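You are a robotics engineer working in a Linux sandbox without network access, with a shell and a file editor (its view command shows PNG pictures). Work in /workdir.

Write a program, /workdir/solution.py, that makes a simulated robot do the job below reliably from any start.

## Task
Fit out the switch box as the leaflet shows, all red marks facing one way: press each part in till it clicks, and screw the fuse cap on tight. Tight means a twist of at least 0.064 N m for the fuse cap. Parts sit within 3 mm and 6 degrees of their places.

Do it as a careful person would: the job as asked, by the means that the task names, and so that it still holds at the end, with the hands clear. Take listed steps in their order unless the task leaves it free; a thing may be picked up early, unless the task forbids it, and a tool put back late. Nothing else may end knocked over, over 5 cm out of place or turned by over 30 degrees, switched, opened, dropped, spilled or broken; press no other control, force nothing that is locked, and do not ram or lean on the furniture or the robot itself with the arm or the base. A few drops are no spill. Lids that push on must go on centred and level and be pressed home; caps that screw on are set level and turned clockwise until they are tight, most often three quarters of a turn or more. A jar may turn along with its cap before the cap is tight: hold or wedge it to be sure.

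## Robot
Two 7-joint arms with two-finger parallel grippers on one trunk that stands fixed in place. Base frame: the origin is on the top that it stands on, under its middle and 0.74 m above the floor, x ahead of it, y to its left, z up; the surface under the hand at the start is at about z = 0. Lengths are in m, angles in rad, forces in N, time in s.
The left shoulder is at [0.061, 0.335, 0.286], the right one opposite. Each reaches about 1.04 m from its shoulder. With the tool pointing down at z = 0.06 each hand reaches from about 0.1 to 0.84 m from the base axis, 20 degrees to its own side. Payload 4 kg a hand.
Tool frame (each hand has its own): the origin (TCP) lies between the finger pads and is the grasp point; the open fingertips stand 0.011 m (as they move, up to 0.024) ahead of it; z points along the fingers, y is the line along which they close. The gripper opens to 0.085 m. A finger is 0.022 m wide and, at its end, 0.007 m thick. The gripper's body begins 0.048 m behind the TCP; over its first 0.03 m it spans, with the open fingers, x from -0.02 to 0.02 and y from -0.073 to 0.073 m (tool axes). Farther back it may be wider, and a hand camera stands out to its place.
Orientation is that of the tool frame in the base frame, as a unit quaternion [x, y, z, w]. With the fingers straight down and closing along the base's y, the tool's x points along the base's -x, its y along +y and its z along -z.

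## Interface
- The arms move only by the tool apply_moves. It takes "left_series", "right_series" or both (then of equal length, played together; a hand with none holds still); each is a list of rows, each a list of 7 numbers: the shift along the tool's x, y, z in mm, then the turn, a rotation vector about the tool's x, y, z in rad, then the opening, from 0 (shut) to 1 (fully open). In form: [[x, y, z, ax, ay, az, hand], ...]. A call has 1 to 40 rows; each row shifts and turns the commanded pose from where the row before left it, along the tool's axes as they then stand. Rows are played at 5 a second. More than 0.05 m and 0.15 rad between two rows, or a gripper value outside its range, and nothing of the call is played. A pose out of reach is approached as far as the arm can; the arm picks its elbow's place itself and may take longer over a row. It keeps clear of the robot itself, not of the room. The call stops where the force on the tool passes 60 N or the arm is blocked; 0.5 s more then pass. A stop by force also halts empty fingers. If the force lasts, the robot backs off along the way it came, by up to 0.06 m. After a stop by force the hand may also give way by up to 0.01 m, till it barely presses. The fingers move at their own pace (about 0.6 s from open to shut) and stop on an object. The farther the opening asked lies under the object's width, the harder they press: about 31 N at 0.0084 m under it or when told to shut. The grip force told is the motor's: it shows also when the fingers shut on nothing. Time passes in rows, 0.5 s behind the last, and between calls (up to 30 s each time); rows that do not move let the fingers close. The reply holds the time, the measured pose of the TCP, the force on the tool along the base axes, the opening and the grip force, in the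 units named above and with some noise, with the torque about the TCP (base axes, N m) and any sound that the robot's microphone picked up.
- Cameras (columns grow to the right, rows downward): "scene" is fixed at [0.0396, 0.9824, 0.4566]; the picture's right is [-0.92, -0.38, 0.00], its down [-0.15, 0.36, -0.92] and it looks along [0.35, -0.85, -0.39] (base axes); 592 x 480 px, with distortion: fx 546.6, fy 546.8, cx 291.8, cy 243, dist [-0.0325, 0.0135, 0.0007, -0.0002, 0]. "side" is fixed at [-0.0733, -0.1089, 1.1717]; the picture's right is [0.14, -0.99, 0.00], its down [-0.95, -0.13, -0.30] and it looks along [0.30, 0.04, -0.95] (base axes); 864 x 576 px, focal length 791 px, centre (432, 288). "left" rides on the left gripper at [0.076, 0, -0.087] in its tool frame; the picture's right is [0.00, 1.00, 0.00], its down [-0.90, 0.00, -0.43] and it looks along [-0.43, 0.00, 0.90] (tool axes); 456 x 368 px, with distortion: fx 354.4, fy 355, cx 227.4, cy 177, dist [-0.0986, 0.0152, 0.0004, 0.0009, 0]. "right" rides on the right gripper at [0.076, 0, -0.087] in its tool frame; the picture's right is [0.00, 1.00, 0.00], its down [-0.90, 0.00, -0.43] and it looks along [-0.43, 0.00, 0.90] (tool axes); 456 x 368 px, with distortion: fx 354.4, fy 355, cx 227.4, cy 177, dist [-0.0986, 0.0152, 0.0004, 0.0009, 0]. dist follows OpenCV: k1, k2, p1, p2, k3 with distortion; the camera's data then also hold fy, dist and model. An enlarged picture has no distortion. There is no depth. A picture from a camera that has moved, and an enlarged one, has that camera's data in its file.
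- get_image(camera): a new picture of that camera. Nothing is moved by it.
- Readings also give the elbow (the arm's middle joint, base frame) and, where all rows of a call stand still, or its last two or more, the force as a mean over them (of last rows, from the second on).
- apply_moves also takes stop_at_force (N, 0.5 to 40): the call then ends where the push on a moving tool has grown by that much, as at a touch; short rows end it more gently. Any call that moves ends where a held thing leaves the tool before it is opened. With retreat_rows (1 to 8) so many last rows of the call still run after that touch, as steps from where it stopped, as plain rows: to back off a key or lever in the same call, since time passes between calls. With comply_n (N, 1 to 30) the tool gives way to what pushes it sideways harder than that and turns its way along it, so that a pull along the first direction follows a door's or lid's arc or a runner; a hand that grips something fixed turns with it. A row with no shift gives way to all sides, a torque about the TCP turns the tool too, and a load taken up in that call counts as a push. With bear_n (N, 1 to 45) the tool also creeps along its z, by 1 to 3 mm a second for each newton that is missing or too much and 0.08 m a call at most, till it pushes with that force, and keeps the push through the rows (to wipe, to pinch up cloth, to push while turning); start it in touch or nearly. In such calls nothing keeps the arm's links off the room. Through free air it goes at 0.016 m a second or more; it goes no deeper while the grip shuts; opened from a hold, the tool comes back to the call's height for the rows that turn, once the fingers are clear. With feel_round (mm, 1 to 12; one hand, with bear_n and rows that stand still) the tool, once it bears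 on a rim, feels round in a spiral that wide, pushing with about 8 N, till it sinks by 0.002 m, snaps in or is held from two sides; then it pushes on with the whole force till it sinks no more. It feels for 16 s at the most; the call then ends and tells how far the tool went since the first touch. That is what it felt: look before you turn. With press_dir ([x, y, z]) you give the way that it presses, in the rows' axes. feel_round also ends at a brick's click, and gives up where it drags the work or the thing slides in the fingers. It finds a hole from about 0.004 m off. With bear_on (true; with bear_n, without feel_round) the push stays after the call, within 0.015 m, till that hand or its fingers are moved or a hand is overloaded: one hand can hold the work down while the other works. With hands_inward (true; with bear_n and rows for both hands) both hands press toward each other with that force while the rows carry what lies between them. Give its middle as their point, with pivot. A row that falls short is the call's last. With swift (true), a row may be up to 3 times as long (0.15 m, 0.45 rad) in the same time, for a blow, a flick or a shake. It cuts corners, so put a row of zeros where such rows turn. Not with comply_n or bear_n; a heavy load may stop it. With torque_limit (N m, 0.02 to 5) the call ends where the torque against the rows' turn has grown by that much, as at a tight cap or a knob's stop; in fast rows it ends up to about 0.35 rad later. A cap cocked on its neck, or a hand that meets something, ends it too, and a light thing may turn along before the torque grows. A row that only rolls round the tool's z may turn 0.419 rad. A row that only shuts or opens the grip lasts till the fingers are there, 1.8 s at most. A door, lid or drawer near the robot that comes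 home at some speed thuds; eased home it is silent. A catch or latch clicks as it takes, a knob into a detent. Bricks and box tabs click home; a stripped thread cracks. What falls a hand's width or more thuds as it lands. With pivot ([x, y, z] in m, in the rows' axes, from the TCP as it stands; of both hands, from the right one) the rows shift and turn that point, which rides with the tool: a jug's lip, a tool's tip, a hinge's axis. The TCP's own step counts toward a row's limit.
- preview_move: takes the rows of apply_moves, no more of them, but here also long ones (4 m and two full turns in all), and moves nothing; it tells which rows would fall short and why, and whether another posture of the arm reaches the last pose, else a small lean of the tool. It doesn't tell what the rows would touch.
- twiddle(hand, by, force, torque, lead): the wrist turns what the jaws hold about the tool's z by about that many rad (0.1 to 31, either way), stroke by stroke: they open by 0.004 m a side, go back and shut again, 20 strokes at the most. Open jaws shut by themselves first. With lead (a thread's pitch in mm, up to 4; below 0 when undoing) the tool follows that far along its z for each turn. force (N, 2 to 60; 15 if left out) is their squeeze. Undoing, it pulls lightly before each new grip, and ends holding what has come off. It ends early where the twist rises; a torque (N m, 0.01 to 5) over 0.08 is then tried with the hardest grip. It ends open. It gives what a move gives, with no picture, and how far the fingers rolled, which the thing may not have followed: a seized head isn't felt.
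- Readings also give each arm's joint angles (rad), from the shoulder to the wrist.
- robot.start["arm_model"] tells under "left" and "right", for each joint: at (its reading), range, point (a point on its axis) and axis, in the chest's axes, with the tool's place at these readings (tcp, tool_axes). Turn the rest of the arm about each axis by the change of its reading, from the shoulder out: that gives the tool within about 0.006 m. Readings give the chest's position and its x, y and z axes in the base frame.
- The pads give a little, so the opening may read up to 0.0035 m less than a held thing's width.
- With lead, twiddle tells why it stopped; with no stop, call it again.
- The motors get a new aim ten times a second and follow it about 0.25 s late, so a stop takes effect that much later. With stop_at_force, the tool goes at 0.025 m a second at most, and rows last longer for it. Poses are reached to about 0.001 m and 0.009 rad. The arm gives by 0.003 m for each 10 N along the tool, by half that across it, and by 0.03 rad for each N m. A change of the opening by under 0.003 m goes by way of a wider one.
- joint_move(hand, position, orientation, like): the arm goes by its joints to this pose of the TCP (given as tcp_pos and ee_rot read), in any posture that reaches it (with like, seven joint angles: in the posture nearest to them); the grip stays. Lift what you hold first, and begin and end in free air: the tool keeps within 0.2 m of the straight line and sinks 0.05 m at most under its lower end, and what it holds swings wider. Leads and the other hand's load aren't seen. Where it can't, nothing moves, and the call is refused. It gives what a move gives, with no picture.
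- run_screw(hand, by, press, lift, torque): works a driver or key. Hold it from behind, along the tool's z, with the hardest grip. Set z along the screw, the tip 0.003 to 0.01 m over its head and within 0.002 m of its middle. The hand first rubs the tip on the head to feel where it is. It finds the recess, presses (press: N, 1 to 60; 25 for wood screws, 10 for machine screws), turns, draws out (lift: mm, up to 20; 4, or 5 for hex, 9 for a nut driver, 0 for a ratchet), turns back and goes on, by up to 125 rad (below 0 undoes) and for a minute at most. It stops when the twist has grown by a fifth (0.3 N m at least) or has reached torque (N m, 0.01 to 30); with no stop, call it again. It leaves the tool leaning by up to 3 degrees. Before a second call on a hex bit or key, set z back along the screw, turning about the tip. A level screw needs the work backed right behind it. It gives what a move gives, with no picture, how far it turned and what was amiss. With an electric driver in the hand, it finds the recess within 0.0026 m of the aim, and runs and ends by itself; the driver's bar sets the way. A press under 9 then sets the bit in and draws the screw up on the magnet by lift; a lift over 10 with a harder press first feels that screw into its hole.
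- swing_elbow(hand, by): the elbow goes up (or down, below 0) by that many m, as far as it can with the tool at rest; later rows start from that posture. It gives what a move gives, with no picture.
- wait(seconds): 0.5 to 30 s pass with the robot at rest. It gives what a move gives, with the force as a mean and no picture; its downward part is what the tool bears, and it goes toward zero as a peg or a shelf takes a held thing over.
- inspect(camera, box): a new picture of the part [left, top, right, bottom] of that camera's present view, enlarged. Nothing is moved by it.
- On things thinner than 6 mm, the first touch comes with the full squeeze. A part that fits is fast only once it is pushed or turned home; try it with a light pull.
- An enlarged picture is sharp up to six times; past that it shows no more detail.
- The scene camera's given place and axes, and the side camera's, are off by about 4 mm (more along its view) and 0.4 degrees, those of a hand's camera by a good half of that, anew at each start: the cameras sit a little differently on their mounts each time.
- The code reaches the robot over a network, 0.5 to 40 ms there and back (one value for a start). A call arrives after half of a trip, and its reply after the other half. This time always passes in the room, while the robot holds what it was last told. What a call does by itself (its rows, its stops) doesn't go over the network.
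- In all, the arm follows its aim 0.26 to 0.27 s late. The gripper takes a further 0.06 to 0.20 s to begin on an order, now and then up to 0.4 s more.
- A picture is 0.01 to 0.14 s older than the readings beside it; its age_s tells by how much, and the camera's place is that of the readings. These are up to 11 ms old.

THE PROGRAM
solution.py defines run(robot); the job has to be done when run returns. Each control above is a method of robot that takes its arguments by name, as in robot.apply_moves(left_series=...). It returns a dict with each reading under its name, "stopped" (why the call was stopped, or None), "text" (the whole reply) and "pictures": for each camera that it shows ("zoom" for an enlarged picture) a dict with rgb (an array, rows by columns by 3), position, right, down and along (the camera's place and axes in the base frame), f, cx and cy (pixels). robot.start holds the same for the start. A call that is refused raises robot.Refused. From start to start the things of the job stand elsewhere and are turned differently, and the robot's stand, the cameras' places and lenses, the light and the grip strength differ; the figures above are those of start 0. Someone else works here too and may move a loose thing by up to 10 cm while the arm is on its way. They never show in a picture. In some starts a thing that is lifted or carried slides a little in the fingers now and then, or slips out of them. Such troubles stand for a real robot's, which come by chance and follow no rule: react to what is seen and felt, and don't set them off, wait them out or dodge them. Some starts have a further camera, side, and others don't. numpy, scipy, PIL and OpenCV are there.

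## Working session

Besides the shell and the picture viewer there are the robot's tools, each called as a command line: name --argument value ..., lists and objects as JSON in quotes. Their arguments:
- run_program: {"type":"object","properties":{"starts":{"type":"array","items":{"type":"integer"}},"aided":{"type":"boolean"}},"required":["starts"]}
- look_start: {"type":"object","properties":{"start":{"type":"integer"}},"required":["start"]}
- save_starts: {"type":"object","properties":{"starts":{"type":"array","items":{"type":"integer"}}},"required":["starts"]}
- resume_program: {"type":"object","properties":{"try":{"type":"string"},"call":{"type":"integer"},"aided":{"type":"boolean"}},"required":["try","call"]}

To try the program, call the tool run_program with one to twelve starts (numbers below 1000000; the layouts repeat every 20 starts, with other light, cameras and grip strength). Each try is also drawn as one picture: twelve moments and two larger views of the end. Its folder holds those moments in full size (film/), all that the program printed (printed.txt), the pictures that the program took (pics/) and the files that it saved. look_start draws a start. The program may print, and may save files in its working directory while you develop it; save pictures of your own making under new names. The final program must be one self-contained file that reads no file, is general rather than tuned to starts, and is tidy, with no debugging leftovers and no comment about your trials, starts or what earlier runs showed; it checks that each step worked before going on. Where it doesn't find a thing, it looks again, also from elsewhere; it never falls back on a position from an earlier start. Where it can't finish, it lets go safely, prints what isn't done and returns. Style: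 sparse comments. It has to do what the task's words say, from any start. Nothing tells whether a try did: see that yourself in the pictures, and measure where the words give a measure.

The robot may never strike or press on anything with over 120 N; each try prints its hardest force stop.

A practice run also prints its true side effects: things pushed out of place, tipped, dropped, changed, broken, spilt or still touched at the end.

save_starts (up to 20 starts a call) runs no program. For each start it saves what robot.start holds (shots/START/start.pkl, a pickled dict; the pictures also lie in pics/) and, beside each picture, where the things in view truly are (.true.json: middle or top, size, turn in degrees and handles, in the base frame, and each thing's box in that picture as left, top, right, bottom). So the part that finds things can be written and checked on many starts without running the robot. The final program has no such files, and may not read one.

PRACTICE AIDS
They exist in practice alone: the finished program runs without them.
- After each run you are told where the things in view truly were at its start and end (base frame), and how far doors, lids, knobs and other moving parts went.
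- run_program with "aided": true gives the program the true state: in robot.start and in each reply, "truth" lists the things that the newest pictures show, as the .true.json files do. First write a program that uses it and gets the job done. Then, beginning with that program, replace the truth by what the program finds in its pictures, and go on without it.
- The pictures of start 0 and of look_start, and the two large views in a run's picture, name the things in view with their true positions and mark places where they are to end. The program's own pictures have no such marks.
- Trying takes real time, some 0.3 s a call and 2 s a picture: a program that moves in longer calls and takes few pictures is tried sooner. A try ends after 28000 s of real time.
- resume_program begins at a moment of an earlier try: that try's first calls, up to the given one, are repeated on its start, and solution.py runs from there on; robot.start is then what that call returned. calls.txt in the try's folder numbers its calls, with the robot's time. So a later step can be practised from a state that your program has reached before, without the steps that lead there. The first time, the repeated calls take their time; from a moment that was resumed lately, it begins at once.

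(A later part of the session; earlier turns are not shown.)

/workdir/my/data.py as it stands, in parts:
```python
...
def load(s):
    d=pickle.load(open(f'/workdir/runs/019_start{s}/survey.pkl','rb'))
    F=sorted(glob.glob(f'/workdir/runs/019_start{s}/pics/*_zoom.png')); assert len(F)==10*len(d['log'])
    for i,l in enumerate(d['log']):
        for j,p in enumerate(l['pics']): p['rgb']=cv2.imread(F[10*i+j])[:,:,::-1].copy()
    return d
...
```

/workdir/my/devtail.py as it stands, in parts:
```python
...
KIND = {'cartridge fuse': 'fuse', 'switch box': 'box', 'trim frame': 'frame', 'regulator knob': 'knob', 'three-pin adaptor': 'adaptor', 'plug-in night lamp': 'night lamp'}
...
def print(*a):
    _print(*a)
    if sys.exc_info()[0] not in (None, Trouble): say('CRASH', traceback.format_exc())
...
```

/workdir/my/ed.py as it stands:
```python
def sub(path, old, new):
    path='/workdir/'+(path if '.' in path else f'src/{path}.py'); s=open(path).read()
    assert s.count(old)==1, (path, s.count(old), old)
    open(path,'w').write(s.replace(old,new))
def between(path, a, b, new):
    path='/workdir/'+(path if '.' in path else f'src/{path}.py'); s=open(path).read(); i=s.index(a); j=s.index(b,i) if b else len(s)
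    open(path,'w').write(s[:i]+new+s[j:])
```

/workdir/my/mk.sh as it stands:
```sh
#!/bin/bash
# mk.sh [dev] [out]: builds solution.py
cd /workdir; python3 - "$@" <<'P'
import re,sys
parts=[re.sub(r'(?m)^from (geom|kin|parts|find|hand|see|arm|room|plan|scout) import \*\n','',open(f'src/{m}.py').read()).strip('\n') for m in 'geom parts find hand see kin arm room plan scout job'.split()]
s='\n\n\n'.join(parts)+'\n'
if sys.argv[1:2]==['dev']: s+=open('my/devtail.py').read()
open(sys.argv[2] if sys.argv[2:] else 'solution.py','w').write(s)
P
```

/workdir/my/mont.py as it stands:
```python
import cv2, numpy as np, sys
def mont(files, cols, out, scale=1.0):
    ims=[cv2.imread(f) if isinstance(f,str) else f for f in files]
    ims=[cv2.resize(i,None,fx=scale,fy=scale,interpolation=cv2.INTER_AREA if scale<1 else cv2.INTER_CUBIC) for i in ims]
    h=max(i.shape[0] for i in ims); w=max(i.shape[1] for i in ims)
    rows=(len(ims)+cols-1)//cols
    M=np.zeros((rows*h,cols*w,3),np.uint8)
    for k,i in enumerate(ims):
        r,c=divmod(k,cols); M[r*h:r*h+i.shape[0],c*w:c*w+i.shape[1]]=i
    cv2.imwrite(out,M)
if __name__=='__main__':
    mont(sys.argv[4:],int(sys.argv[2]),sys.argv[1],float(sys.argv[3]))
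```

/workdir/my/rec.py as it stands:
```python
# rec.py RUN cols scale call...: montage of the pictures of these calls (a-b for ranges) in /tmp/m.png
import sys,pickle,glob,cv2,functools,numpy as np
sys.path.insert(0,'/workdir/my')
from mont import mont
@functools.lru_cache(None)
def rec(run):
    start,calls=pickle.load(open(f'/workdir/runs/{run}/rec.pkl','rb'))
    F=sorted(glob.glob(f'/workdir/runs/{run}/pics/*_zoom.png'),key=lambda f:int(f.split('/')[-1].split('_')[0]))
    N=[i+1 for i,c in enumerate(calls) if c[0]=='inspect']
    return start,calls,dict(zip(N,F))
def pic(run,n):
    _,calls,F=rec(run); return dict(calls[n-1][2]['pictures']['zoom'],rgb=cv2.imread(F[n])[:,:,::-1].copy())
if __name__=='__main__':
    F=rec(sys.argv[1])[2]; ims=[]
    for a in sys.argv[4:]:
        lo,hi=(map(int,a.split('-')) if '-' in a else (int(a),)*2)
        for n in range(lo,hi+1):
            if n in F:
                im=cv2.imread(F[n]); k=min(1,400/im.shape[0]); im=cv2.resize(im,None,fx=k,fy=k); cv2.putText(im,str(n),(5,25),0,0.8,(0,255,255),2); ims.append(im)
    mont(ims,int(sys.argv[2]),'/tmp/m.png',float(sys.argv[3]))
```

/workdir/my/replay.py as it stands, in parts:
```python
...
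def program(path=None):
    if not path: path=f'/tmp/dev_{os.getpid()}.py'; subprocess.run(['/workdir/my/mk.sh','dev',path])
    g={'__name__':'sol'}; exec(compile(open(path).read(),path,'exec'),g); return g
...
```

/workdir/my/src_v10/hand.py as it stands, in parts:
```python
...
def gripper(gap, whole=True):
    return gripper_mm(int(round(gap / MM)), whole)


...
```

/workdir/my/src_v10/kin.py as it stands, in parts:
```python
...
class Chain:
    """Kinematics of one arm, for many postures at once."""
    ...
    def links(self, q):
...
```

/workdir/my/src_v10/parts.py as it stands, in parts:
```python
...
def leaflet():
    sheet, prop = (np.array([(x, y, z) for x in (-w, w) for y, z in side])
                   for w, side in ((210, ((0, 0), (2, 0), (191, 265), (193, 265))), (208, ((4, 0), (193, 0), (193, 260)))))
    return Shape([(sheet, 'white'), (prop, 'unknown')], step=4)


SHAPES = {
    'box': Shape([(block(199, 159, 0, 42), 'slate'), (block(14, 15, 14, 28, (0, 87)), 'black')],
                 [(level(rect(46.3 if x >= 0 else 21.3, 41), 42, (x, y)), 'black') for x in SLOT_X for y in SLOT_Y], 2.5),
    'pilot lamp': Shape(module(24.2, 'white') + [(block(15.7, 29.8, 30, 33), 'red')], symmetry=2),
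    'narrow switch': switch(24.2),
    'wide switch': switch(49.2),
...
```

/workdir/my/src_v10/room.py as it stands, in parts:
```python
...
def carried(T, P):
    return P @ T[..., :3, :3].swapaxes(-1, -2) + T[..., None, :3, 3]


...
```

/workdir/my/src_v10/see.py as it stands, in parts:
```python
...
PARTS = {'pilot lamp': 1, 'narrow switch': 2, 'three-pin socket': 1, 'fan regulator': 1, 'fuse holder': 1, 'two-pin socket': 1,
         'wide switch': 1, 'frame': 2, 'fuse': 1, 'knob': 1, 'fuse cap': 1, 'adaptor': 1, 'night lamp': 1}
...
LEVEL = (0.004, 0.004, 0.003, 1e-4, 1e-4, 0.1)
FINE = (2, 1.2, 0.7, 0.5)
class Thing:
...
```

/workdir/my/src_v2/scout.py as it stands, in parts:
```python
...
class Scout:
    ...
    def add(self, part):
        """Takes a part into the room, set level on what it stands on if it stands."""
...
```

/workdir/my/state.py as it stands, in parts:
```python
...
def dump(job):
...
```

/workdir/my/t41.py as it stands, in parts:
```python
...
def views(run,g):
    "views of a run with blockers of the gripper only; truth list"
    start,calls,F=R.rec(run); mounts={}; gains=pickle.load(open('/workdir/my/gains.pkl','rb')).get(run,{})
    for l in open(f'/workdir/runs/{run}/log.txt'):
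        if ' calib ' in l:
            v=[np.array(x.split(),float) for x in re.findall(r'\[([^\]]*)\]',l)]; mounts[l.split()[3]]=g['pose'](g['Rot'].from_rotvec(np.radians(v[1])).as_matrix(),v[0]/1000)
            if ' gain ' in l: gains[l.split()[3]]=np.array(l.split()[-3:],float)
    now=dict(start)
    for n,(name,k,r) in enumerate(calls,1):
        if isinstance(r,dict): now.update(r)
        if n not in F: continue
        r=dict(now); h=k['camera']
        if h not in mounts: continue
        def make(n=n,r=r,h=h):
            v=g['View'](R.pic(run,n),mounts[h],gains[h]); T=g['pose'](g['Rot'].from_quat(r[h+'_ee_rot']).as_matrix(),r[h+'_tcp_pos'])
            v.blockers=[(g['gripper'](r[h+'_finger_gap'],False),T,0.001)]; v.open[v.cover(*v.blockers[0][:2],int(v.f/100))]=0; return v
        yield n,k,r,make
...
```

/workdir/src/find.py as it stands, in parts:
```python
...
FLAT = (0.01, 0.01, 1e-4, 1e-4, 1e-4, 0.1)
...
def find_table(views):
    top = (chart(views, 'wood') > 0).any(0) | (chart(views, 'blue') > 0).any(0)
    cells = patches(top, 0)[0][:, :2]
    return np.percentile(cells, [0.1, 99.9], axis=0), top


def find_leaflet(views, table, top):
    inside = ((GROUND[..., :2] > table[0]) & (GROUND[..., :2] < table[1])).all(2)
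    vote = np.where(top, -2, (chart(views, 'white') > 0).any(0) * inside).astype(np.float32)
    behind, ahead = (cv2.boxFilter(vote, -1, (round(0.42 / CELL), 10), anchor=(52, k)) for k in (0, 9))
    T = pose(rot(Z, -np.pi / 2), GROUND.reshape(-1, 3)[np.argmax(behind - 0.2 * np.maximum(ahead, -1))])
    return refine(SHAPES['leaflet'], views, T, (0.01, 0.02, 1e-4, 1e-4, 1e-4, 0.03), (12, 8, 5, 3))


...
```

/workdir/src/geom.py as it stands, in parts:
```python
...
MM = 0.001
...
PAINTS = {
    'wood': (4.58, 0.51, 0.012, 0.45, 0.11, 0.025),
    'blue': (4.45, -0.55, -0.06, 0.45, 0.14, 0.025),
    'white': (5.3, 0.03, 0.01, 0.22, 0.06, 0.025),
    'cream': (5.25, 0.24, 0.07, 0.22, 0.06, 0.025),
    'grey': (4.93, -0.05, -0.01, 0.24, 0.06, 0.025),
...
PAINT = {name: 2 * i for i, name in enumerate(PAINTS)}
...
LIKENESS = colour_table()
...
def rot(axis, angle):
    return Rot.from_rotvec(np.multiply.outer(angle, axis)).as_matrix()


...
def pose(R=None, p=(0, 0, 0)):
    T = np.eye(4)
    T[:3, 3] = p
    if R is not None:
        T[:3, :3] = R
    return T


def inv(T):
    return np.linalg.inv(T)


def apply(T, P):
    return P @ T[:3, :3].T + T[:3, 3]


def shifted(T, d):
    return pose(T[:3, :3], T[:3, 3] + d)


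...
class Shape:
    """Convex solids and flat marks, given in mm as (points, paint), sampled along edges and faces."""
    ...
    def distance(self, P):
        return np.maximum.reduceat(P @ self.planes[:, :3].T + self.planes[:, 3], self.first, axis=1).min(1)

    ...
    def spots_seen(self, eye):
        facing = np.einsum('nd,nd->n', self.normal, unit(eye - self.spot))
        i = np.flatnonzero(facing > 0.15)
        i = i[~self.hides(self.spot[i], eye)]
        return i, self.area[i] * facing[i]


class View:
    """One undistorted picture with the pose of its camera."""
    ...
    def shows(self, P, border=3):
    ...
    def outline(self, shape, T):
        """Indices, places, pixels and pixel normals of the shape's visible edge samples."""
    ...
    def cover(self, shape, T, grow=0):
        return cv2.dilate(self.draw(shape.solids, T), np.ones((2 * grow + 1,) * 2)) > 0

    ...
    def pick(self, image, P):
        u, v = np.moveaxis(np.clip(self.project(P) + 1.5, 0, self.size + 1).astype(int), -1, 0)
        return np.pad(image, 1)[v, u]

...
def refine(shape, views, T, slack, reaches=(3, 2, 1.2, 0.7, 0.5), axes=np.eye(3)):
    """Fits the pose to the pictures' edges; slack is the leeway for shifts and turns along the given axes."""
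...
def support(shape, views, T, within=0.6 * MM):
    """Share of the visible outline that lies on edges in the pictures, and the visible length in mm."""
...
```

View /tmp/m.png

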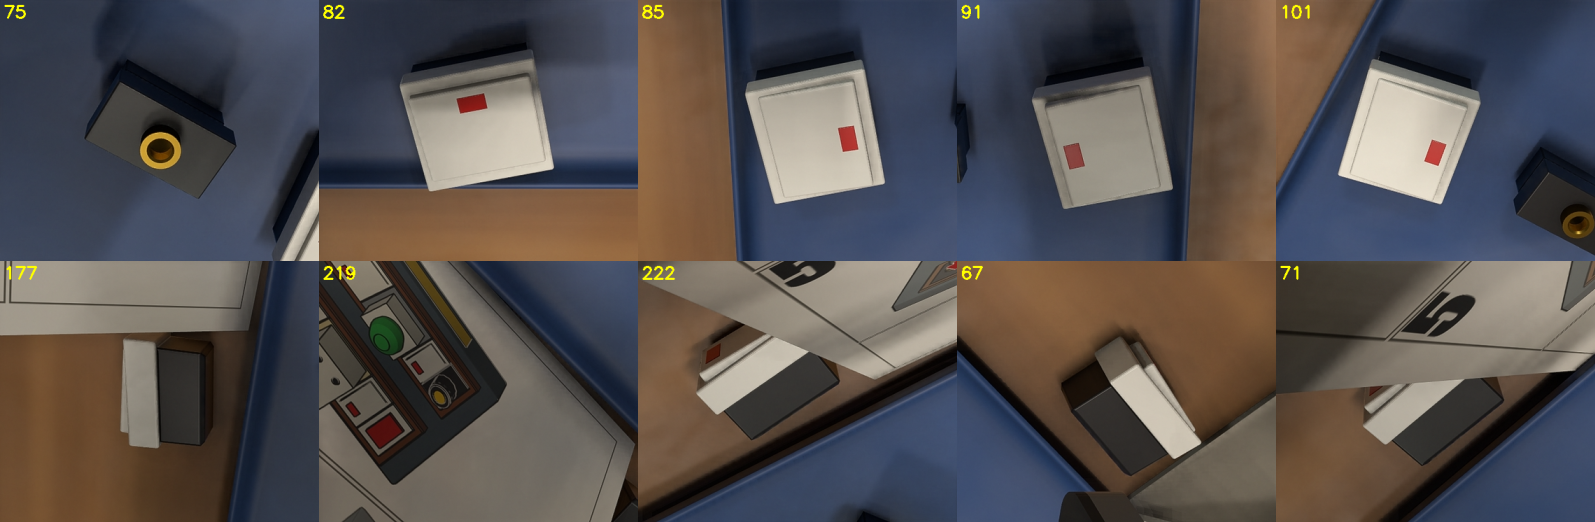

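View /workdir/runs/037_start115/film.png

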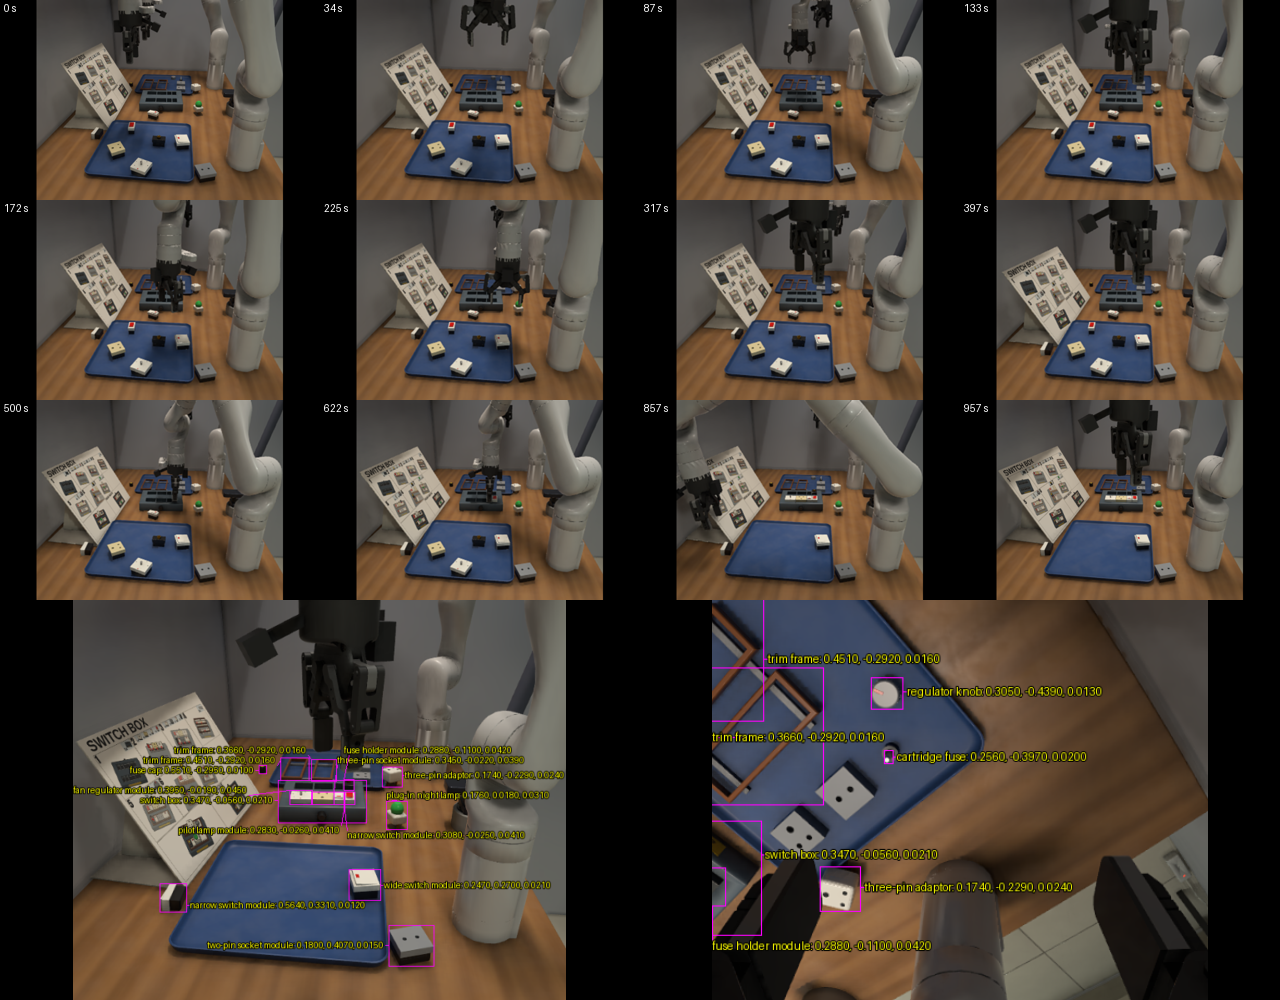

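```bash
cd /workdir/my; grep -E "heard|stopped" ../runs/037_start115/log.txt | cut -c1-230 | head -12; python3 - <<'E'
import json
for x in json.load(open('/workdir/shots/15/pics/000_scene.true.json')) if 0 else []: pass
import glob
for f in glob.glob('/workdir/shots/15/**/*.true.json',recursive=True):
    d=json.load(open(f))
    for x in (d if isinstance(d,list) else d.get('things',d)):
        if 'leaflet' in x['name']: print(f,x)
E
```

```text
 241  502.2    apply l {'bear_n': 12} [283.1 -25.9  68.7] F [-0.9, -0.2, 8.0] gap 0.0453 heard: snap
 303  620.4    apply l {'bear_n': 18} [307.5 -24.8  66.6] F [-0.1, 0.6, 16.9] gap 0.045 heard: snap
 328  657.0    apply l {'bear_n': 7} [345.1 -22.2  67.4] F [-0.1, 1.1, 5.9] gap 0.0448 heard: snap
 350  689.8    apply l {'bear_n': 7} [395.1 -19.   67.5] F [-0.1, 0.0, 7.7] gap 0.0449 heard: snap
 374  724.8    apply l {'bear_n': 18} [ 288.2 -109.7   69.6] F [-1.2, 1.7, 17.1] gap 0.024 heard: snap
 398  756.4    apply l {'stop_at_force': 5} [579.9 329.6  73.3] F [-0.5, 1.5, 2.0] gap 0.0668 stopped in row 3 (left hand): the force on the tool changed by as much as was asked; the commanded pose now lies on the row's line, as f
 408  768.5    apply l {'stop_at_force': 5} [581.  332.8  73.8] F [-2.9, 1.3, 3.0] gap 0.0647 stopped in row 3 (left hand): the force on the tool changed by as much as was asked; the commanded pose now lies on the row's line, as f
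 418  780.0    apply l {'stop_at_force': 5} [581.3 332.5  74.4] F [-2.4, 0.6, 1.5] gap 0.065 stopped in row 2 (left hand): the force on the tool changed by as much as was asked; the commanded pose now lies on the row's line, as fa
 428  791.4    apply l {'stop_at_force': 5} [580.7 333.2  73.7] F [-1.9, 0.5, 1.4] gap 0.065 stopped in row 2 (left hand): the force on the tool changed by as much as was asked; the commanded pose now lies on the row's line, as fa
 438  802.8    apply l {'stop_at_force': 5} [579.2 333.4  70.9] F [-2.0, 0.6, 1.7] gap 0.0648 stopped in row 2 (left hand): the force on the tool changed by as much as was asked; the commanded pose now lies on the row's line, as f
 448  814.6    apply l {'stop_at_force': 5} [579.  333.8  70.6] F [-1.4, 0.4, 1.0] gap 0.0649 stopped in row 3 (left hand): the force on the tool changed by as much as was asked; the commanded pose now lies on the row's line, as f
 458  825.8    apply l {'stop_at_force': 5} [580.  332.5  73. ] F [-1.6, 0.3, 0.1] gap 0.0649 stopped in row 2 (left hand): the force on the tool changed by as much as was asked; the commanded pose now lies on the row's line, as f
```

```bash
cd /workdir/my; export OMP_NUM_THREADS=1 OPENBLAS_NUM_THREADS=1; cat > t90.py <<'E'
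from replay import *
import rec as RC
g=program(); globals().update({k:v for k,v in g.items() if k[0]!='_' and k!='print'})
np.set_printoptions(precision=2,suppress=True,linewidth=200)
run='037_start115'; start,calls,F=RC.rec(run)
L=Thing('leaflet',pose(rot(Z,np.radians(-89.6)),(0.5338,-0.0158,0)))
ch={h:Chain(start['arm_model'][h],np.array(start['chest position'])) for h in ('left','right')}
last={h:np.array(start[h+'_joint angles']) for h in ch}
cloud=gripper(0.085).cloud
for n,(name,k,r) in enumerate(calls[:180],1):
    if isinstance(r,str): 
        if n>130: print(n,'refused')
        continue
    if name=='inspect':
        if n>130:
            v=View(RC.pic(run,n)); s=[support(L.shape,[v],shifted(L.T,d*Y),0.006) for d in (0,0.09)]
            if s[0][1]>150: print(n,'   picture',k['camera'],np.array(s).ravel())
        continue
    for h in ch:
        q=np.array(r[h+'_joint angles'])
        if np.abs(q-last[h]).max()>0.02 and n>130:
            way=np.linspace(last[h],q,40); T=ch[h].links(way)[:,6]@ch[h].tool
            d=L.distance(carried(T,cloud).reshape(-1,3)).reshape(40,-1).min(1)
            print(n,r['t'],name,h,np.array(r[h+'_tcp_pos']),'least',round(d.min()*1000),'ends',round(d[0]*1000),round(d[-1]*1000),'dq',(q-last[h]),r[h+'_contact_force'])
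        last[h]=q
E
python3 t90.py
```

```text
131 307.0 joint_move right [ 0.62 -0.46  0.22] least 97 ends 97 133 dq [-0.1   0.06 -0.01 -0.11  0.    0.05  0.88] [0.4, -0.4, -0.4]
137 316.6 joint_move right [ 0.17 -0.4   0.3 ] least 133 ends 133 437 dq [-0.29 -1.13  0.03  1.07 -0.01  0.06 -1.52] [0.0, 0.0, 0.5]
141 325.4 joint_move right [ 0.62 -0.33  0.22] least 85 ends 437 85 dq [ 0.53  1.1   0.02 -1.01 -0.02 -0.09 -1.82] [-0.3, -0.4, -0.2]
142    picture right [   0.59 1050.24    0.52  773.57]
143 329.9 joint_move right [0.16 0.24 0.3 ] least 20 ends 85 441 dq [ 1.38  0.03 -0.04 -0.3   0.03  0.27 -0.37] [-0.2, 0.9, 0.5]
145 333.6 joint_move right [ 0.32 -0.19  0.33] least 321 ends 441 331 dq [-0.76 -0.71  0.15  0.93 -0.01 -0.22  0.96] [0.6, -0.5, 0.3]
146 337.6 joint_move right [ 0.26 -0.5   0.33] least 311 ends 331 378 dq [-1.24 -0.09 -0.05  0.08  0.01  0.01  0.95] [-0.1, 0.3, -0.1]
147 339.4 joint_move left [0.17 0.4  0.3 ] least 354 ends 354 433 dq [-0.18 -0.32 -0.07  0.3  -0.01  0.01  0.35] [0.7, 0.8, -0.4]
150 345.2 joint_move left [0.19 0.47 0.21] least 352 ends 433 352 dq [-0.27  0.28 -0.02  0.15 -0.   -0.43 -1.33] [0.2, 0.1, -1.2]
153 352.2 joint_move left [0.32 0.19 0.33] least 283 ends 352 315 dq [ 1.17  0.14 -0.17 -0.54  0.01  0.4  -0.61] [-0.3, 0.6, 0.2]
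154 355.8 joint_move left [ 0.14 -0.22  0.3 ] least 310 ends 315 450 dq [ 1.11  0.63  0.19 -0.78 -0.    0.15 -0.61] [-0.2, 0.4, -0.6]
156 359.9 joint_move left [0.32 0.19 0.33] least 318 ends 450 324 dq [-0.84 -0.64  0.08  0.79  0.   -0.16  1.11] [-1.1, 0.0, -0.3]
157 363.8 joint_move left [0.29 0.45 0.33] least 309 ends 324 354 dq [-0.99 -0.1   0.    0.09  0.01  0.    1.09] [1.1, -0.3, 0.1]
158 365.4 joint_move right [ 0.16 -0.42  0.3 ] least 378 ends 378 445 dq [-0.09 -0.31 -0.07  0.29  0.01  0.02  0.21] [0.7, 0.8, 0.1]
160 367.1 joint_move right [ 0.26 -0.5   0.33] least 377 ends 445 377 dq [-0.01  0.32 -0.03 -0.3  -0.01 -0.01 -0.19] [0.0, -0.3, 0.2]
161 368.7 joint_move left [0.16 0.41 0.3 ] least 354 ends 354 440 dq [-0.21 -0.34 -0.06  0.31  0.    0.03  0.11] [-0.7, 0.8, 1.2]
163 374.4 joint_move left [0.62 0.43 0.22] least 140 ends 440 140 dq [ 0.43  1.14 -0.03 -1.06  0.   -0.07  1.64] [0.3, -0.2, 0.9]
165 378.5 joint_move left [0.22 0.37 0.21] least 136 ends 140 334 dq [ 0.01 -0.92  0.04  1.25  0.   -0.33 -0.76] [0.2, -0.5, 0.0]
169 382.2 joint_move left [0.38 0.38 0.16] least 198 ends 334 198 dq [ 0.03  0.47  0.   -0.28 -0.03 -0.19  0.25] [-0.6, 0.1, -0.8]
174 386.7 joint_move left [0.47 0.31 0.16] least 112 ends 198 112 dq [ 0.19  0.17 -0.05 -0.25  0.03  0.08 -0.  ] [-0.1, -0.5, -0.2]
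179 392.9 joint_move left [0.37 0.05 0.16] least 97 ends 112 175 dq [ 0.67  0.03 -0.02 -0.04  0.01  0.01 -0.43] [-0.2, 0.2, 0.5]
```

```bash
cd /workdir/my; export OMP_NUM_THREADS=1 OPENBLAS_NUM_THREADS=1; grep -rh -A12 '"switch box leaflet"' ../shots/*/pics/*.true.json ../shots/*/*.true.json 2>/dev/null | tr -d ' \n' | cut -c1-500; echo; cat >> t90.py <<'E'
from mont import mont
ims=[]
for n in (142,164,176,120):
    v=View(RC.pic(run,n)); im=v.raw[:,:,::-1].copy()
    for uv in v.outline(L.shape,L.T)[2]: cv2.circle(im,tuple(int(x) for x in uv),1,(0,255,0),-1)
    cv2.putText(im,str(n),(2,20),0,0.7,(0,255,255),2); ims.append(im)
mont(ims,4,'/tmp/m.png',0.9)
print(calls[142][2]['text'][:1500])
E
python3 t90.py | tail -22 | cut -c1-250; sed -n 141,144p ../runs/037_start115/calls.txt | cut -c1-300
```

```text
{"time_s":0.0,"things":[{"name":"switchbox","centre":[0.303,0.016,0.021],"size":[0.2,0.176,0.042],"yaw":-177.0,"tilt":0,"foot_top_z":[0.0,0.042],"box":[42,-23,235,61]},{"name":"pilotlampmodule","centre":[0.365,0.483,0.017],"size":[0.024,0.045,0.033],"yaw":113.0,"tilt":0,"foot_top_z":[0.0,0.033]},{"name":"narrowswitchmodule","centre":[0.226,0.38,0.021],"size":[0.024,0.045,0.034],"yaw":-110.0,"tilt":0,"foot_top_z":[0.004,0.038]},{"name":"three-pinsocketmodule","centre":[0.4,0.402,0.019],"size":[0.

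169 382.2 joint_move left [0.38 0.38 0.16] least 198 ends 334 198 dq [ 0.03  0.47  0.   -0.28 -0.03 -0.19  0.25] [-0.6, 0.1, -0.8]
174 386.7 joint_move left [0.47 0.31 0.16] least 112 ends 198 112 dq [ 0.19  0.17 -0.05 -0.25  0.03  0.08 -0.  ] [-0.1, -0.5, -0.2]
179 392.9 joint_move left [0.37 0.05 0.16] least 97 ends 112 175 dq [ 0.67  0.03 -0.02 -0.04  0.01  0.01 -0.43] [-0.2, 0.2, 0.5]
t: 329.9
left_tcp_pos: [0.2882, 0.4543, 0.3261]
left_ee_rot: [0.969, 0.249, -0.001, 0.001]
left_contact_force: [-0.6, 0.7, -0.8]
left_ft_torque: [0.02, 0.02, 0.03]
left_finger_gap: 0.0852
left_grasp_force: 0.0
left_joint angles: [-0.421, -0.112, 0.073, 1.902, 0.007, 1.354, -0.009]
left_elbow: [0.0178, 0.319, 0.7036]
right_tcp_pos: [0.1609, 0.2421, 0.2973]
right_ee_rot: [0.966, -0.259, 0.0, 0.002]
right_contact_force: [-0.2, 0.9, 0.5]
right_ft_torque: [-0.01, 0.0, -0.01]
right_finger_gap: 0.0852
right_grasp_force: 0.0
right_joint angles: [1.388, 0.691, -0.016, 0.89, 0.01, 1.564, -1.923]
right_elbow: [0.1124, -0.0671, 0.6099]
chest position: [0.0001, -0.0, 0.286]
chest axes: [[1.0, 0.0, 0.0], [0.0, 1.0, 0.0], [0.0, 0.0, 1.0]]
141 325.4 s joint_move
142 325.4 s inspect
143 329.9 s joint_move
144 329.9 s inspect
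```

View /tmp/m.png

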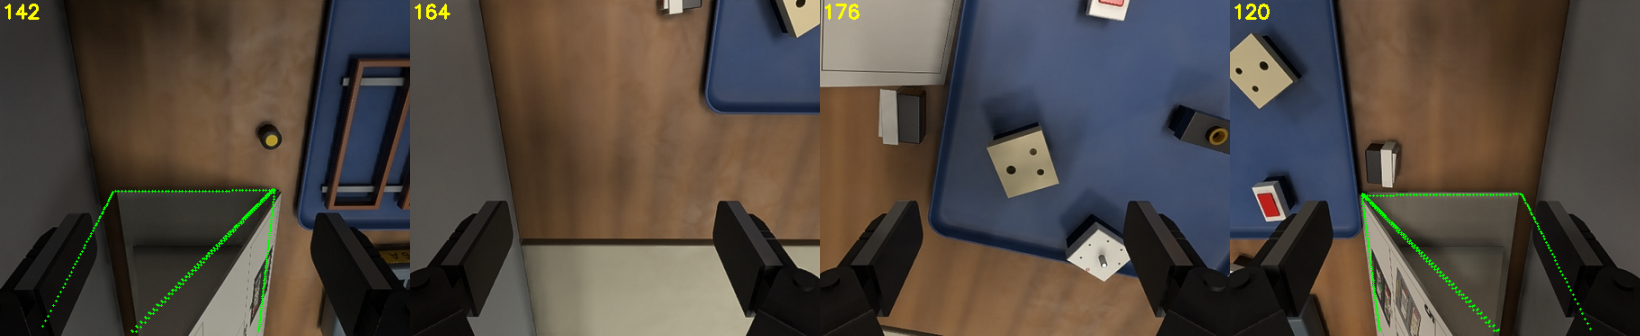

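```bash
cd /workdir/my; export OMP_NUM_THREADS=1 OPENBLAS_NUM_THREADS=1; cat > t91.py <<'E'
from replay import *
import rec as RC, json
from mont import mont
g=program(); globals().update({k:v for k,v in g.items() if k[0]!='_' and k!='print'})
np.set_printoptions(precision=2,suppress=True,linewidth=200)
seen=set()
for f in glob.glob('/workdir/shots/**/*.true.json',recursive=True):
    for x in json.load(open(f))['things']:
        if 'leaflet' in x['name'] and str(x['centre']) not in seen: seen.add(str(x['centre'])); print(f[14:],x)
run='037_start115'; s=pickle.load(open(f'surveys/{run}.pkl','rb'))
M={h:pose(rot(np.radians(b),1.0),a*MM) for h,(a,b) in s['mount'].items()}
views=[View(RC.pic(run,n),M[h],s['gain'][h]) for n,h in ((142,'right'),(120,'left'))]+[View(p,M[h],s['gain'][h]) for h,p in s['pics']]
for top in (100,110,120,125,130,135,140,150,170,191):
    sh=Shape([(np.array([(x,y,z) for x in (-210,210) for y,z in ((0,0),(2,0),(top,265),(top+2,265))]),'white')],step=4)
    T=refine(sh,views,pose(rot(Z,np.radians(-90)),(0.5338,-0.0158,0)),FLAT,(8,5,3,2))
    print(top,T[:3,3]*1000,np.array([support(sh,[v],T,0.003) for v in views[:2]]).ravel(),np.array(support(sh,views,T,0.002)))
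E
python3 t91.py
```

```text
/2/pics/000_side.true.json {'name': 'switch box leaflet', 'centre': [0.579, -0.004, 0.133], 'size': [0.42, 0.193, 0.265], 'yaw': -90.0, 'tilt': 0, 'foot_top_z': [0.0, 0.265], 'box': [272, 202, 401, 327]}
100 [533.75 -15.4   -0.  ] [  0.51 438.23   0.72 459.2 ] [   0.69 3824.38]
110 [533.74 -15.24   0.01] [  0.53 458.39   0.78 463.96] [   0.73 3858.78]
120 [533.72 -15.21   0.01] [  0.49 468.25   0.74 473.  ] [   0.75 3873.28]
125 [533.72 -15.18   0.01] [  0.54 471.88   0.76 477.27] [   0.77 3889.24]
130 [533.67 -15.34   0.02] [  0.66 478.54   0.76 483.72] [   0.79 3906.82]
135 [533.53 -15.58   0.03] [  0.7  482.77   0.78 488.25] [   0.8  3917.65]
140 [533.24 -15.87   0.03] [  0.72 481.28   0.76 487.97] [   0.79 3920.03]
150 [533.38 -16.66   0.03] [  0.47 494.01   0.57 497.28] [   0.72 3939.34]
170 [533.48 -17.82   0.01] [  0.47 513.72   0.48 520.56] [   0.64 3982.24]
191 [533.41 -18.24   0.01] [  0.45 549.42   0.51 546.21] [   0.61 4063.15]
```

```bash
cd /workdir/my; export OMP_NUM_THREADS=1 OPENBLAS_NUM_THREADS=1; python3 - <<'E'
from ed import *
sub('parts','((210, ((0, 0), (2, 0), (191, 265), (193, 265))), (208, ((4, 0), (193, 0), (193, 260))))','((210, ((0, 0), (2, 0), (135, 265), (137, 265))), (208, ((4, 0), (193, 0), (138, 260))))')
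E
cat > t92.py <<'E'
from replay import *
import rec as RC
g=program(); globals().update({k:v for k,v in g.items() if k[0]!='_' and k!='print'})
np.set_printoptions(precision=1,suppress=True,linewidth=200)
out=[]
for f in sorted(glob.glob('surveys/03[67]*.pkl'))[int(sys.argv[1])::2]:
    s=pickle.load(open(f,'rb')); run=f[8:-4]
    M={h:pose(rot(np.radians(b),1.0),a*MM) for h,(a,b) in s['mount'].items()}
    every=[]
    for h,p in s['pics']:
        v=View(p,M[h],s['gain'][h]); Tt=v.given@inv(inv(pose(Rot.from_quat(s['start'][h+'_ee_rot']).as_matrix(),s['start'][h+'_tcp_pos']))@View(s['start']['pictures'][h]).given)
        v.open[v.cover(gripper(0.085,False),Tt,3)]=0; v.blockers=[(gripper(0.085,False),Tt,0.001)]; every.append(v)
    table,top=find_table(every); T=find_leaflet(every,table,top); T=refine(SHAPES['leaflet'],every,T,FLAT,(8,5,3,2)); L=Thing('leaflet',T)
    start,calls,F=RC.rec(run)
    ch={h:Chain(start['arm_model'][h],np.array(start['chest position'])) for h in ('left','right')}
    last={h:np.array(start[h+'_joint angles']) for h in ch}; D=[]
    for n,(name,k,r) in enumerate(calls,1):
        if isinstance(r,str) or name=='inspect': continue
        for h in ch:
            q=np.array(r[h+'_joint angles'])
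            if np.abs(q-last[h]).max()>0.02:
                way=np.linspace(last[h],q,20); Tw=ch[h].links(way)[:,6]@ch[h].tool
                D.append((round(1000*L.distance(carried(Tw,gripper(r[h+'_finger_gap']).corners).reshape(-1,3)).min()),n))
            last[h]=q
    print(run[9:],T[:2,3]*1000,'back-l %.0f'%(1000*(table[1,0]-T[0,3])),'sup %.2f'%support(L.shape,every,T,0.002)[0],sorted(D)[:4],flush=True); RC.rec.cache_clear()
E
(python3 t92.py 0 > /tmp/a0 &  python3 t92.py 1 > /tmp/a1; wait); sort /tmp/a0 /tmp/a1
```

```text
101 [538.7  81.3] back-l 205 sup 0.88 [(-12, 390), (-6, 400), (33, 307), (33, 309)]
102 [485.1  -5.4] back-l 211 sup 0.83 [(5, 272), (9, 77), (20, 829), (21, 550)]
103 [532.8  36.5] back-l 211 sup 0.78 [(17, 84), (30, 517), (38, 449), (39, 446)]
104 [541.6  37.4] back-l 202 sup 0.63 [(0, 112), (0, 423), (3, 72), (3, 111)]
105 [533.2  34.3] back-l 211 sup 0.88 [(33, 572), (36, 313), (36, 536), (43, 315)]
106 [531.7 -64.8] back-l 208 sup 0.81 [(0, 356), (1, 352), (1, 355), (3, 354)]
107 [543.2 135.3] back-l 201 sup 0.67 [(1, 219), (8, 223), (8, 224), (9, 218)]
108 [539.1 -68.8] back-l 201 sup 0.74 [(4, 89), (4, 91), (9, 92), (23, 88)]
109 [537.6  41.2] back-l 206 sup 0.78 [(6, 83), (9, 435), (23, 57), (24, 444)]
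110 [542.3  34.6] back-l 202 sup 0.64 [(7, 150), (27, 484), (35, 486), (36, 436)]
111 [536.8 -57.7] back-l 211 sup 0.73 [(-3, 387), (23, 397), (26, 58), (41, 81)]
112 [541.3  36.5] back-l 203 sup 0.59 [(0, 162), (9, 139), (9, 161), (11, 158)]
113 [539.8  33.8] back-l 204 sup 0.64 [(8, 381), (14, 377), (14, 379), (15, 477)]
114 [531.7  35.3] back-l 212 sup 0.85 [(19, 366), (31, 79), (44, 309), (47, 224)]
115 [542.6 -17.1] back-l 201 sup 0.71 [(-3, 70), (-1, 74), (-1, 143), (3, 381)]
116 [543.4  35.5] back-l 201 sup 0.60 [(-16, 236), (-16, 238), (-14, 59), (-14, 61)]
117 [533.9  35.8] back-l 214 sup 0.75 [(0, 159), (0, 163), (19, 116), (23, 71)]
118 [ 481.1 -218.6] back-l 211 sup 0.74 [(-2, 98), (-2, 101), (35, 102), (40, 105)]
119 [530.9  35.7] back-l 213 sup 0.84 [(3, 177), (15, 70), (24, 67), (24, 182)]
```

```bash
cd /workdir/my; export OMP_NUM_THREADS=1 OPENBLAS_NUM_THREADS=1; cat > t93.py <<'E'
# close pictures of upright parts at their true first places -> /tmp/close_K.pkl
from replay import *
import rec as RC, re, json
g=program(); globals().update({k:v for k,v in g.items() if k[0]!='_' and k!='print'})
def truth(lay):
    D={}
    for f in glob.glob(f'/workdir/shots/{lay}/pics/*.true.json'):
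        for x in json.load(open(f))['things']: D[x['name'],tuple(x['centre'])]=x
    return [(KIND.get(x['name'],x['name'].replace(' module','')),x) for x in D.values()]
out=[]
for f in sorted(glob.glob('surveys/03[5-7]*.pkl'))[int(sys.argv[1])::2]:
    s=pickle.load(open(f,'rb')); run=f[8:-4]; tr=[(k,x) for k,x in truth(int(run[9:])%20) if k in PARTS and x['tilt']==0]
    M={h:pose(rot(np.radians(b),1.0),a*MM) for h,(a,b) in s['mount'].items()}; calls=RC.rec(run)[1]; done=set(); count=collections.Counter()
    for l in open(f'/workdir/runs/{run}/log.txt'):
        m=re.match(r' *(\d+) +\S+ see (.*) mid \[(.*?)\] yaw (\S+) tilt (\S+) fit (\S+) v1',l)
        if not m or float(m[5])>0: continue
        n,p=int(m[1]),np.array(m[3].split(),float)*MM
        for k,x in tr:
            if np.linalg.norm(p-x['centre'])<(0.004 if k==m[2] else 0.012) and (n,k) not in done and calls[n-1][0]=='inspect' and count[k]<4:
                done.add((n,k)); count[k]+=1; h=calls[n-1][1]['camera']; pic=RC.pic(run,n); v=View(pic,M[h],s['gain'][h]); sh=SHAPES[k]
                R=rot(Z,np.radians(x['yaw'])); T=refine(sh,[v],pose(R,x['centre']-R@sh.middle),LEVEL,FINE)
                r=[c[2] for c in calls[:n] if not isinstance(c[2],str) and h+'_tcp_pos' in c[2]][-1]; Tt=pose(Rot.from_quat(r[h+'_ee_rot']).as_matrix(),r[h+'_tcp_pos'])
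                v.blockers=[(gripper(r[h+'_finger_gap'],False),Tt,0.001)]
                i,area=sh.spots_seen(apply(inv(T),v.eye)); P=apply(T,sh.spot[i]); ok=v.shows(P); steep=sh.normal[i]@T[2,:3]<0.5
                out.append(dict(run=run,n=n,kind=k,said=m[2],fit=float(m[6]),edges=support(sh,[v],T)[0],area=(area*np.where(steep,0.5,1))[ok],paint=sh.paint[i][ok],steep=steep[ok],colour=v.pick(v.colour,P)[ok]))
    RC.rec.cache_clear()
pickle.dump(out,open(f'/tmp/close_{sys.argv[1]}.pkl','wb')); print(len(out))
E
(python3 t93.py 0 &  python3 t93.py 1; wait); cat > t94.py <<'E'
from replay import *
g=program(); globals().update({k:v for k,v in g.items() if k[0]!='_' and k!='print'})
np.set_printoptions(precision=2,suppress=True,linewidth=200)
D=sum((pickle.load(open(f'/tmp/close_{k}.pkl','rb')) for k in (0,1)),[])
def tone(c): return np.log(np.c_[c>>12,(c>>6)&63,c&63]*4+2+12.)@np.array([[1/3,1,-0.5],[1/3,0,1],[1/3,-1,-0.5]])
names=list(PAINTS)
for kind in PARTS:
    L=[d for d in D if d['kind']==kind and d['area'].sum()>0]
    like=np.array([d['area']@LIKENESS[d['colour'],d['paint']+d['steep']]/d['area'].sum() for d in L]); e=np.array([d['edges'] for d in L])
    print(f'{kind:17s}',len(L),'edges',np.percentile(e,[2,10,50]),'paint',np.percentile(like,[2,10,50]))
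if sys.argv[1:]:
  for name in names:
    for kinds,steep in ((PARTS,0),(PARTS,1))+(((('fuse holder',),0),) if name=='black' else ()):
        t=[np.median(tone(d['colour'][k]),0) for d in D if d['kind'] in kinds for k in [(d['paint']==PAINT[name])&(d['steep']==steep)] if k.sum()>5]
        if len(t)>10: print(name,'steep' if steep else 'flat',len(t),*np.percentile(t,[1,10,50,90,99],axis=0).T)
E
python3 t94.py 1
```

```text
465
491
pilot lamp        68 edges [0.35 0.91 0.96] paint [0.35 0.72 0.85]
narrow switch     115 edges [0.83 0.88 0.95] paint [0.76 0.83 0.89]
three-pin socket  64 edges [0.87 0.9  0.99] paint [0.75 0.85 0.9 ]
fan regulator     64 edges [0.89 0.95 0.99] paint [0.88 0.9  0.94]
fuse holder       83 edges [0.91 0.94 0.98] paint [0.68 0.7  0.75]
two-pin socket    67 edges [0.8  0.92 0.99] paint [0.84 0.89 0.93]
wide switch       69 edges [0.66 0.88 0.94] paint [0.8  0.85 0.92]
frame             115 edges [0.62 0.67 0.75] paint [0.62 0.65 0.7 ]
fuse              64 edges [0.61 0.66 0.73] paint [0.56 0.58 0.71]
knob              70 edges [0.79 0.89 0.96] paint [0.81 0.84 0.88]
fuse cap          70 edges [0.66 0.9  0.96] paint [0.69 0.72 0.78]
adaptor           60 edges [0.65 0.76 0.88] paint [0.69 0.8  0.89]
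night lamp        47 edges [0.67 0.81 0.85] paint [0.54 0.61 0.79]
white flat 423 [4.52 4.79 5.26 5.5  5.58] [0.   0.02 0.04 0.06 0.09] [0.   0.   0.01 0.02 0.03]
white steep 415 [4.23 4.37 4.56 4.81 5.12] [-0.25 -0.18  0.    0.34  0.44] [-0.05 -0.04 -0.01  0.01  0.02]
cream flat 64 [4.67 4.93 5.24 5.41 5.45] [0.2  0.23 0.25 0.27 0.29] [0.06 0.06 0.07 0.08 0.08]
cream steep 63 [4.16 4.27 4.44 4.73 4.97] [-0.08 -0.03  0.11  0.47  0.59] [-0.02  0.    0.03  0.07  0.07]
grey flat 66 [4.44 4.6  4.93 5.12 5.25] [-0.07 -0.06 -0.04 -0.03 -0.01] [-0.02 -0.01  0.    0.    0.01]
grey steep 64 [3.91 3.99 4.15 4.4  4.71] [-0.43 -0.37 -0.13  0.26  0.35] [-0.07 -0.06 -0.03  0.    0.01]
lead flat 70 [4.32 4.5  4.82 5.07 5.16] [-0.08 -0.07 -0.05 -0.03  0.  ] [-0.02 -0.02  0.    0.    0.02]
lead steep 70 [3.5  3.72 3.87 4.19 4.46] [-0.5  -0.37  0.18  0.34  0.37] [-0.08 -0.05 -0.02  0.    0.01]
steel steep 124 [4.17 4.25 4.59 5.04 5.17] [-0.17 -0.11  0.    0.05  0.06] [-0.03 -0.02  0.    0.02  0.03]
black flat 217 [3.49 3.7  4.15 4.52 4.69] [-0.07  0.    0.    0.04  0.07] [-0.02  0.    0.    0.    0.02]
black steep 583 [2.87 3.06 3.29 3.6  4.05] [-0.76 -0.65 -0.51  0.64  0.74] [-0.13 -0.11 -0.05  0.04  0.06]
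black flat 83 [3.7  3.99 4.2  4.47 4.64] [-0.05  0.    0.    0.    0.04] [-0.02  0.    0.    0.    0.  ]
hole flat 273 [2.64 3.07 3.77 4.3  4.49] [-0.12 -0.08  0.25  1.1   1.56] [-0.06 -0.02  0.    0.23  0.38]
red flat 383 [3.66 4.02 4.41 4.9  5.17] [0.36 0.62 1.13 1.57 1.71] [-0.75 -0.69 -0.53 -0.29 -0.17]
red steep 67 [3.58 3.85 4.16 4.39 4.94] [0.22 0.46 0.73 1.06 1.19] [-0.54 -0.45 -0.32 -0.16  0.01]
green flat 47 [3.89 4.02 4.4  4.6  4.71] [-0.27 -0.25 -0.19 -0.08 -0.03] [0.55 0.66 0.76 0.84 0.89]
green steep 47 [3.8  3.92 4.12 4.35 4.42] [-0.21 -0.09  0.    0.12  0.18] [0.34 0.43 0.5  0.58 0.64]
yellow flat 70 [4.11 4.45 4.8  4.98 5.11] [1.05 1.13 1.25 1.38 1.49] [0.37 0.4  0.46 0.52 0.57]
brass flat 83 [3.91 4.17 4.65 5.05 5.28] [0.34 0.95 1.13 1.19 1.23] [0.16 0.3  0.33 0.36 0.37]
brass steep 84 [2.64 2.79 3.03 3.23 3.51] [-0.13  0.2   0.45  0.74  1.04] [-0.07  0.    0.04  0.13  0.18]
brown flat 115 [3.94 4.14 4.37 4.65 4.77] [0.4  0.47 0.59 0.7  0.72] [-0.06 -0.06 -0.06 -0.04 -0.03]
brown steep 115 [3.24 3.37 3.59 3.93 4.04] [-0.1   0.    0.19  0.5   0.65] [-0.18 -0.16 -0.13 -0.1  -0.07]
```

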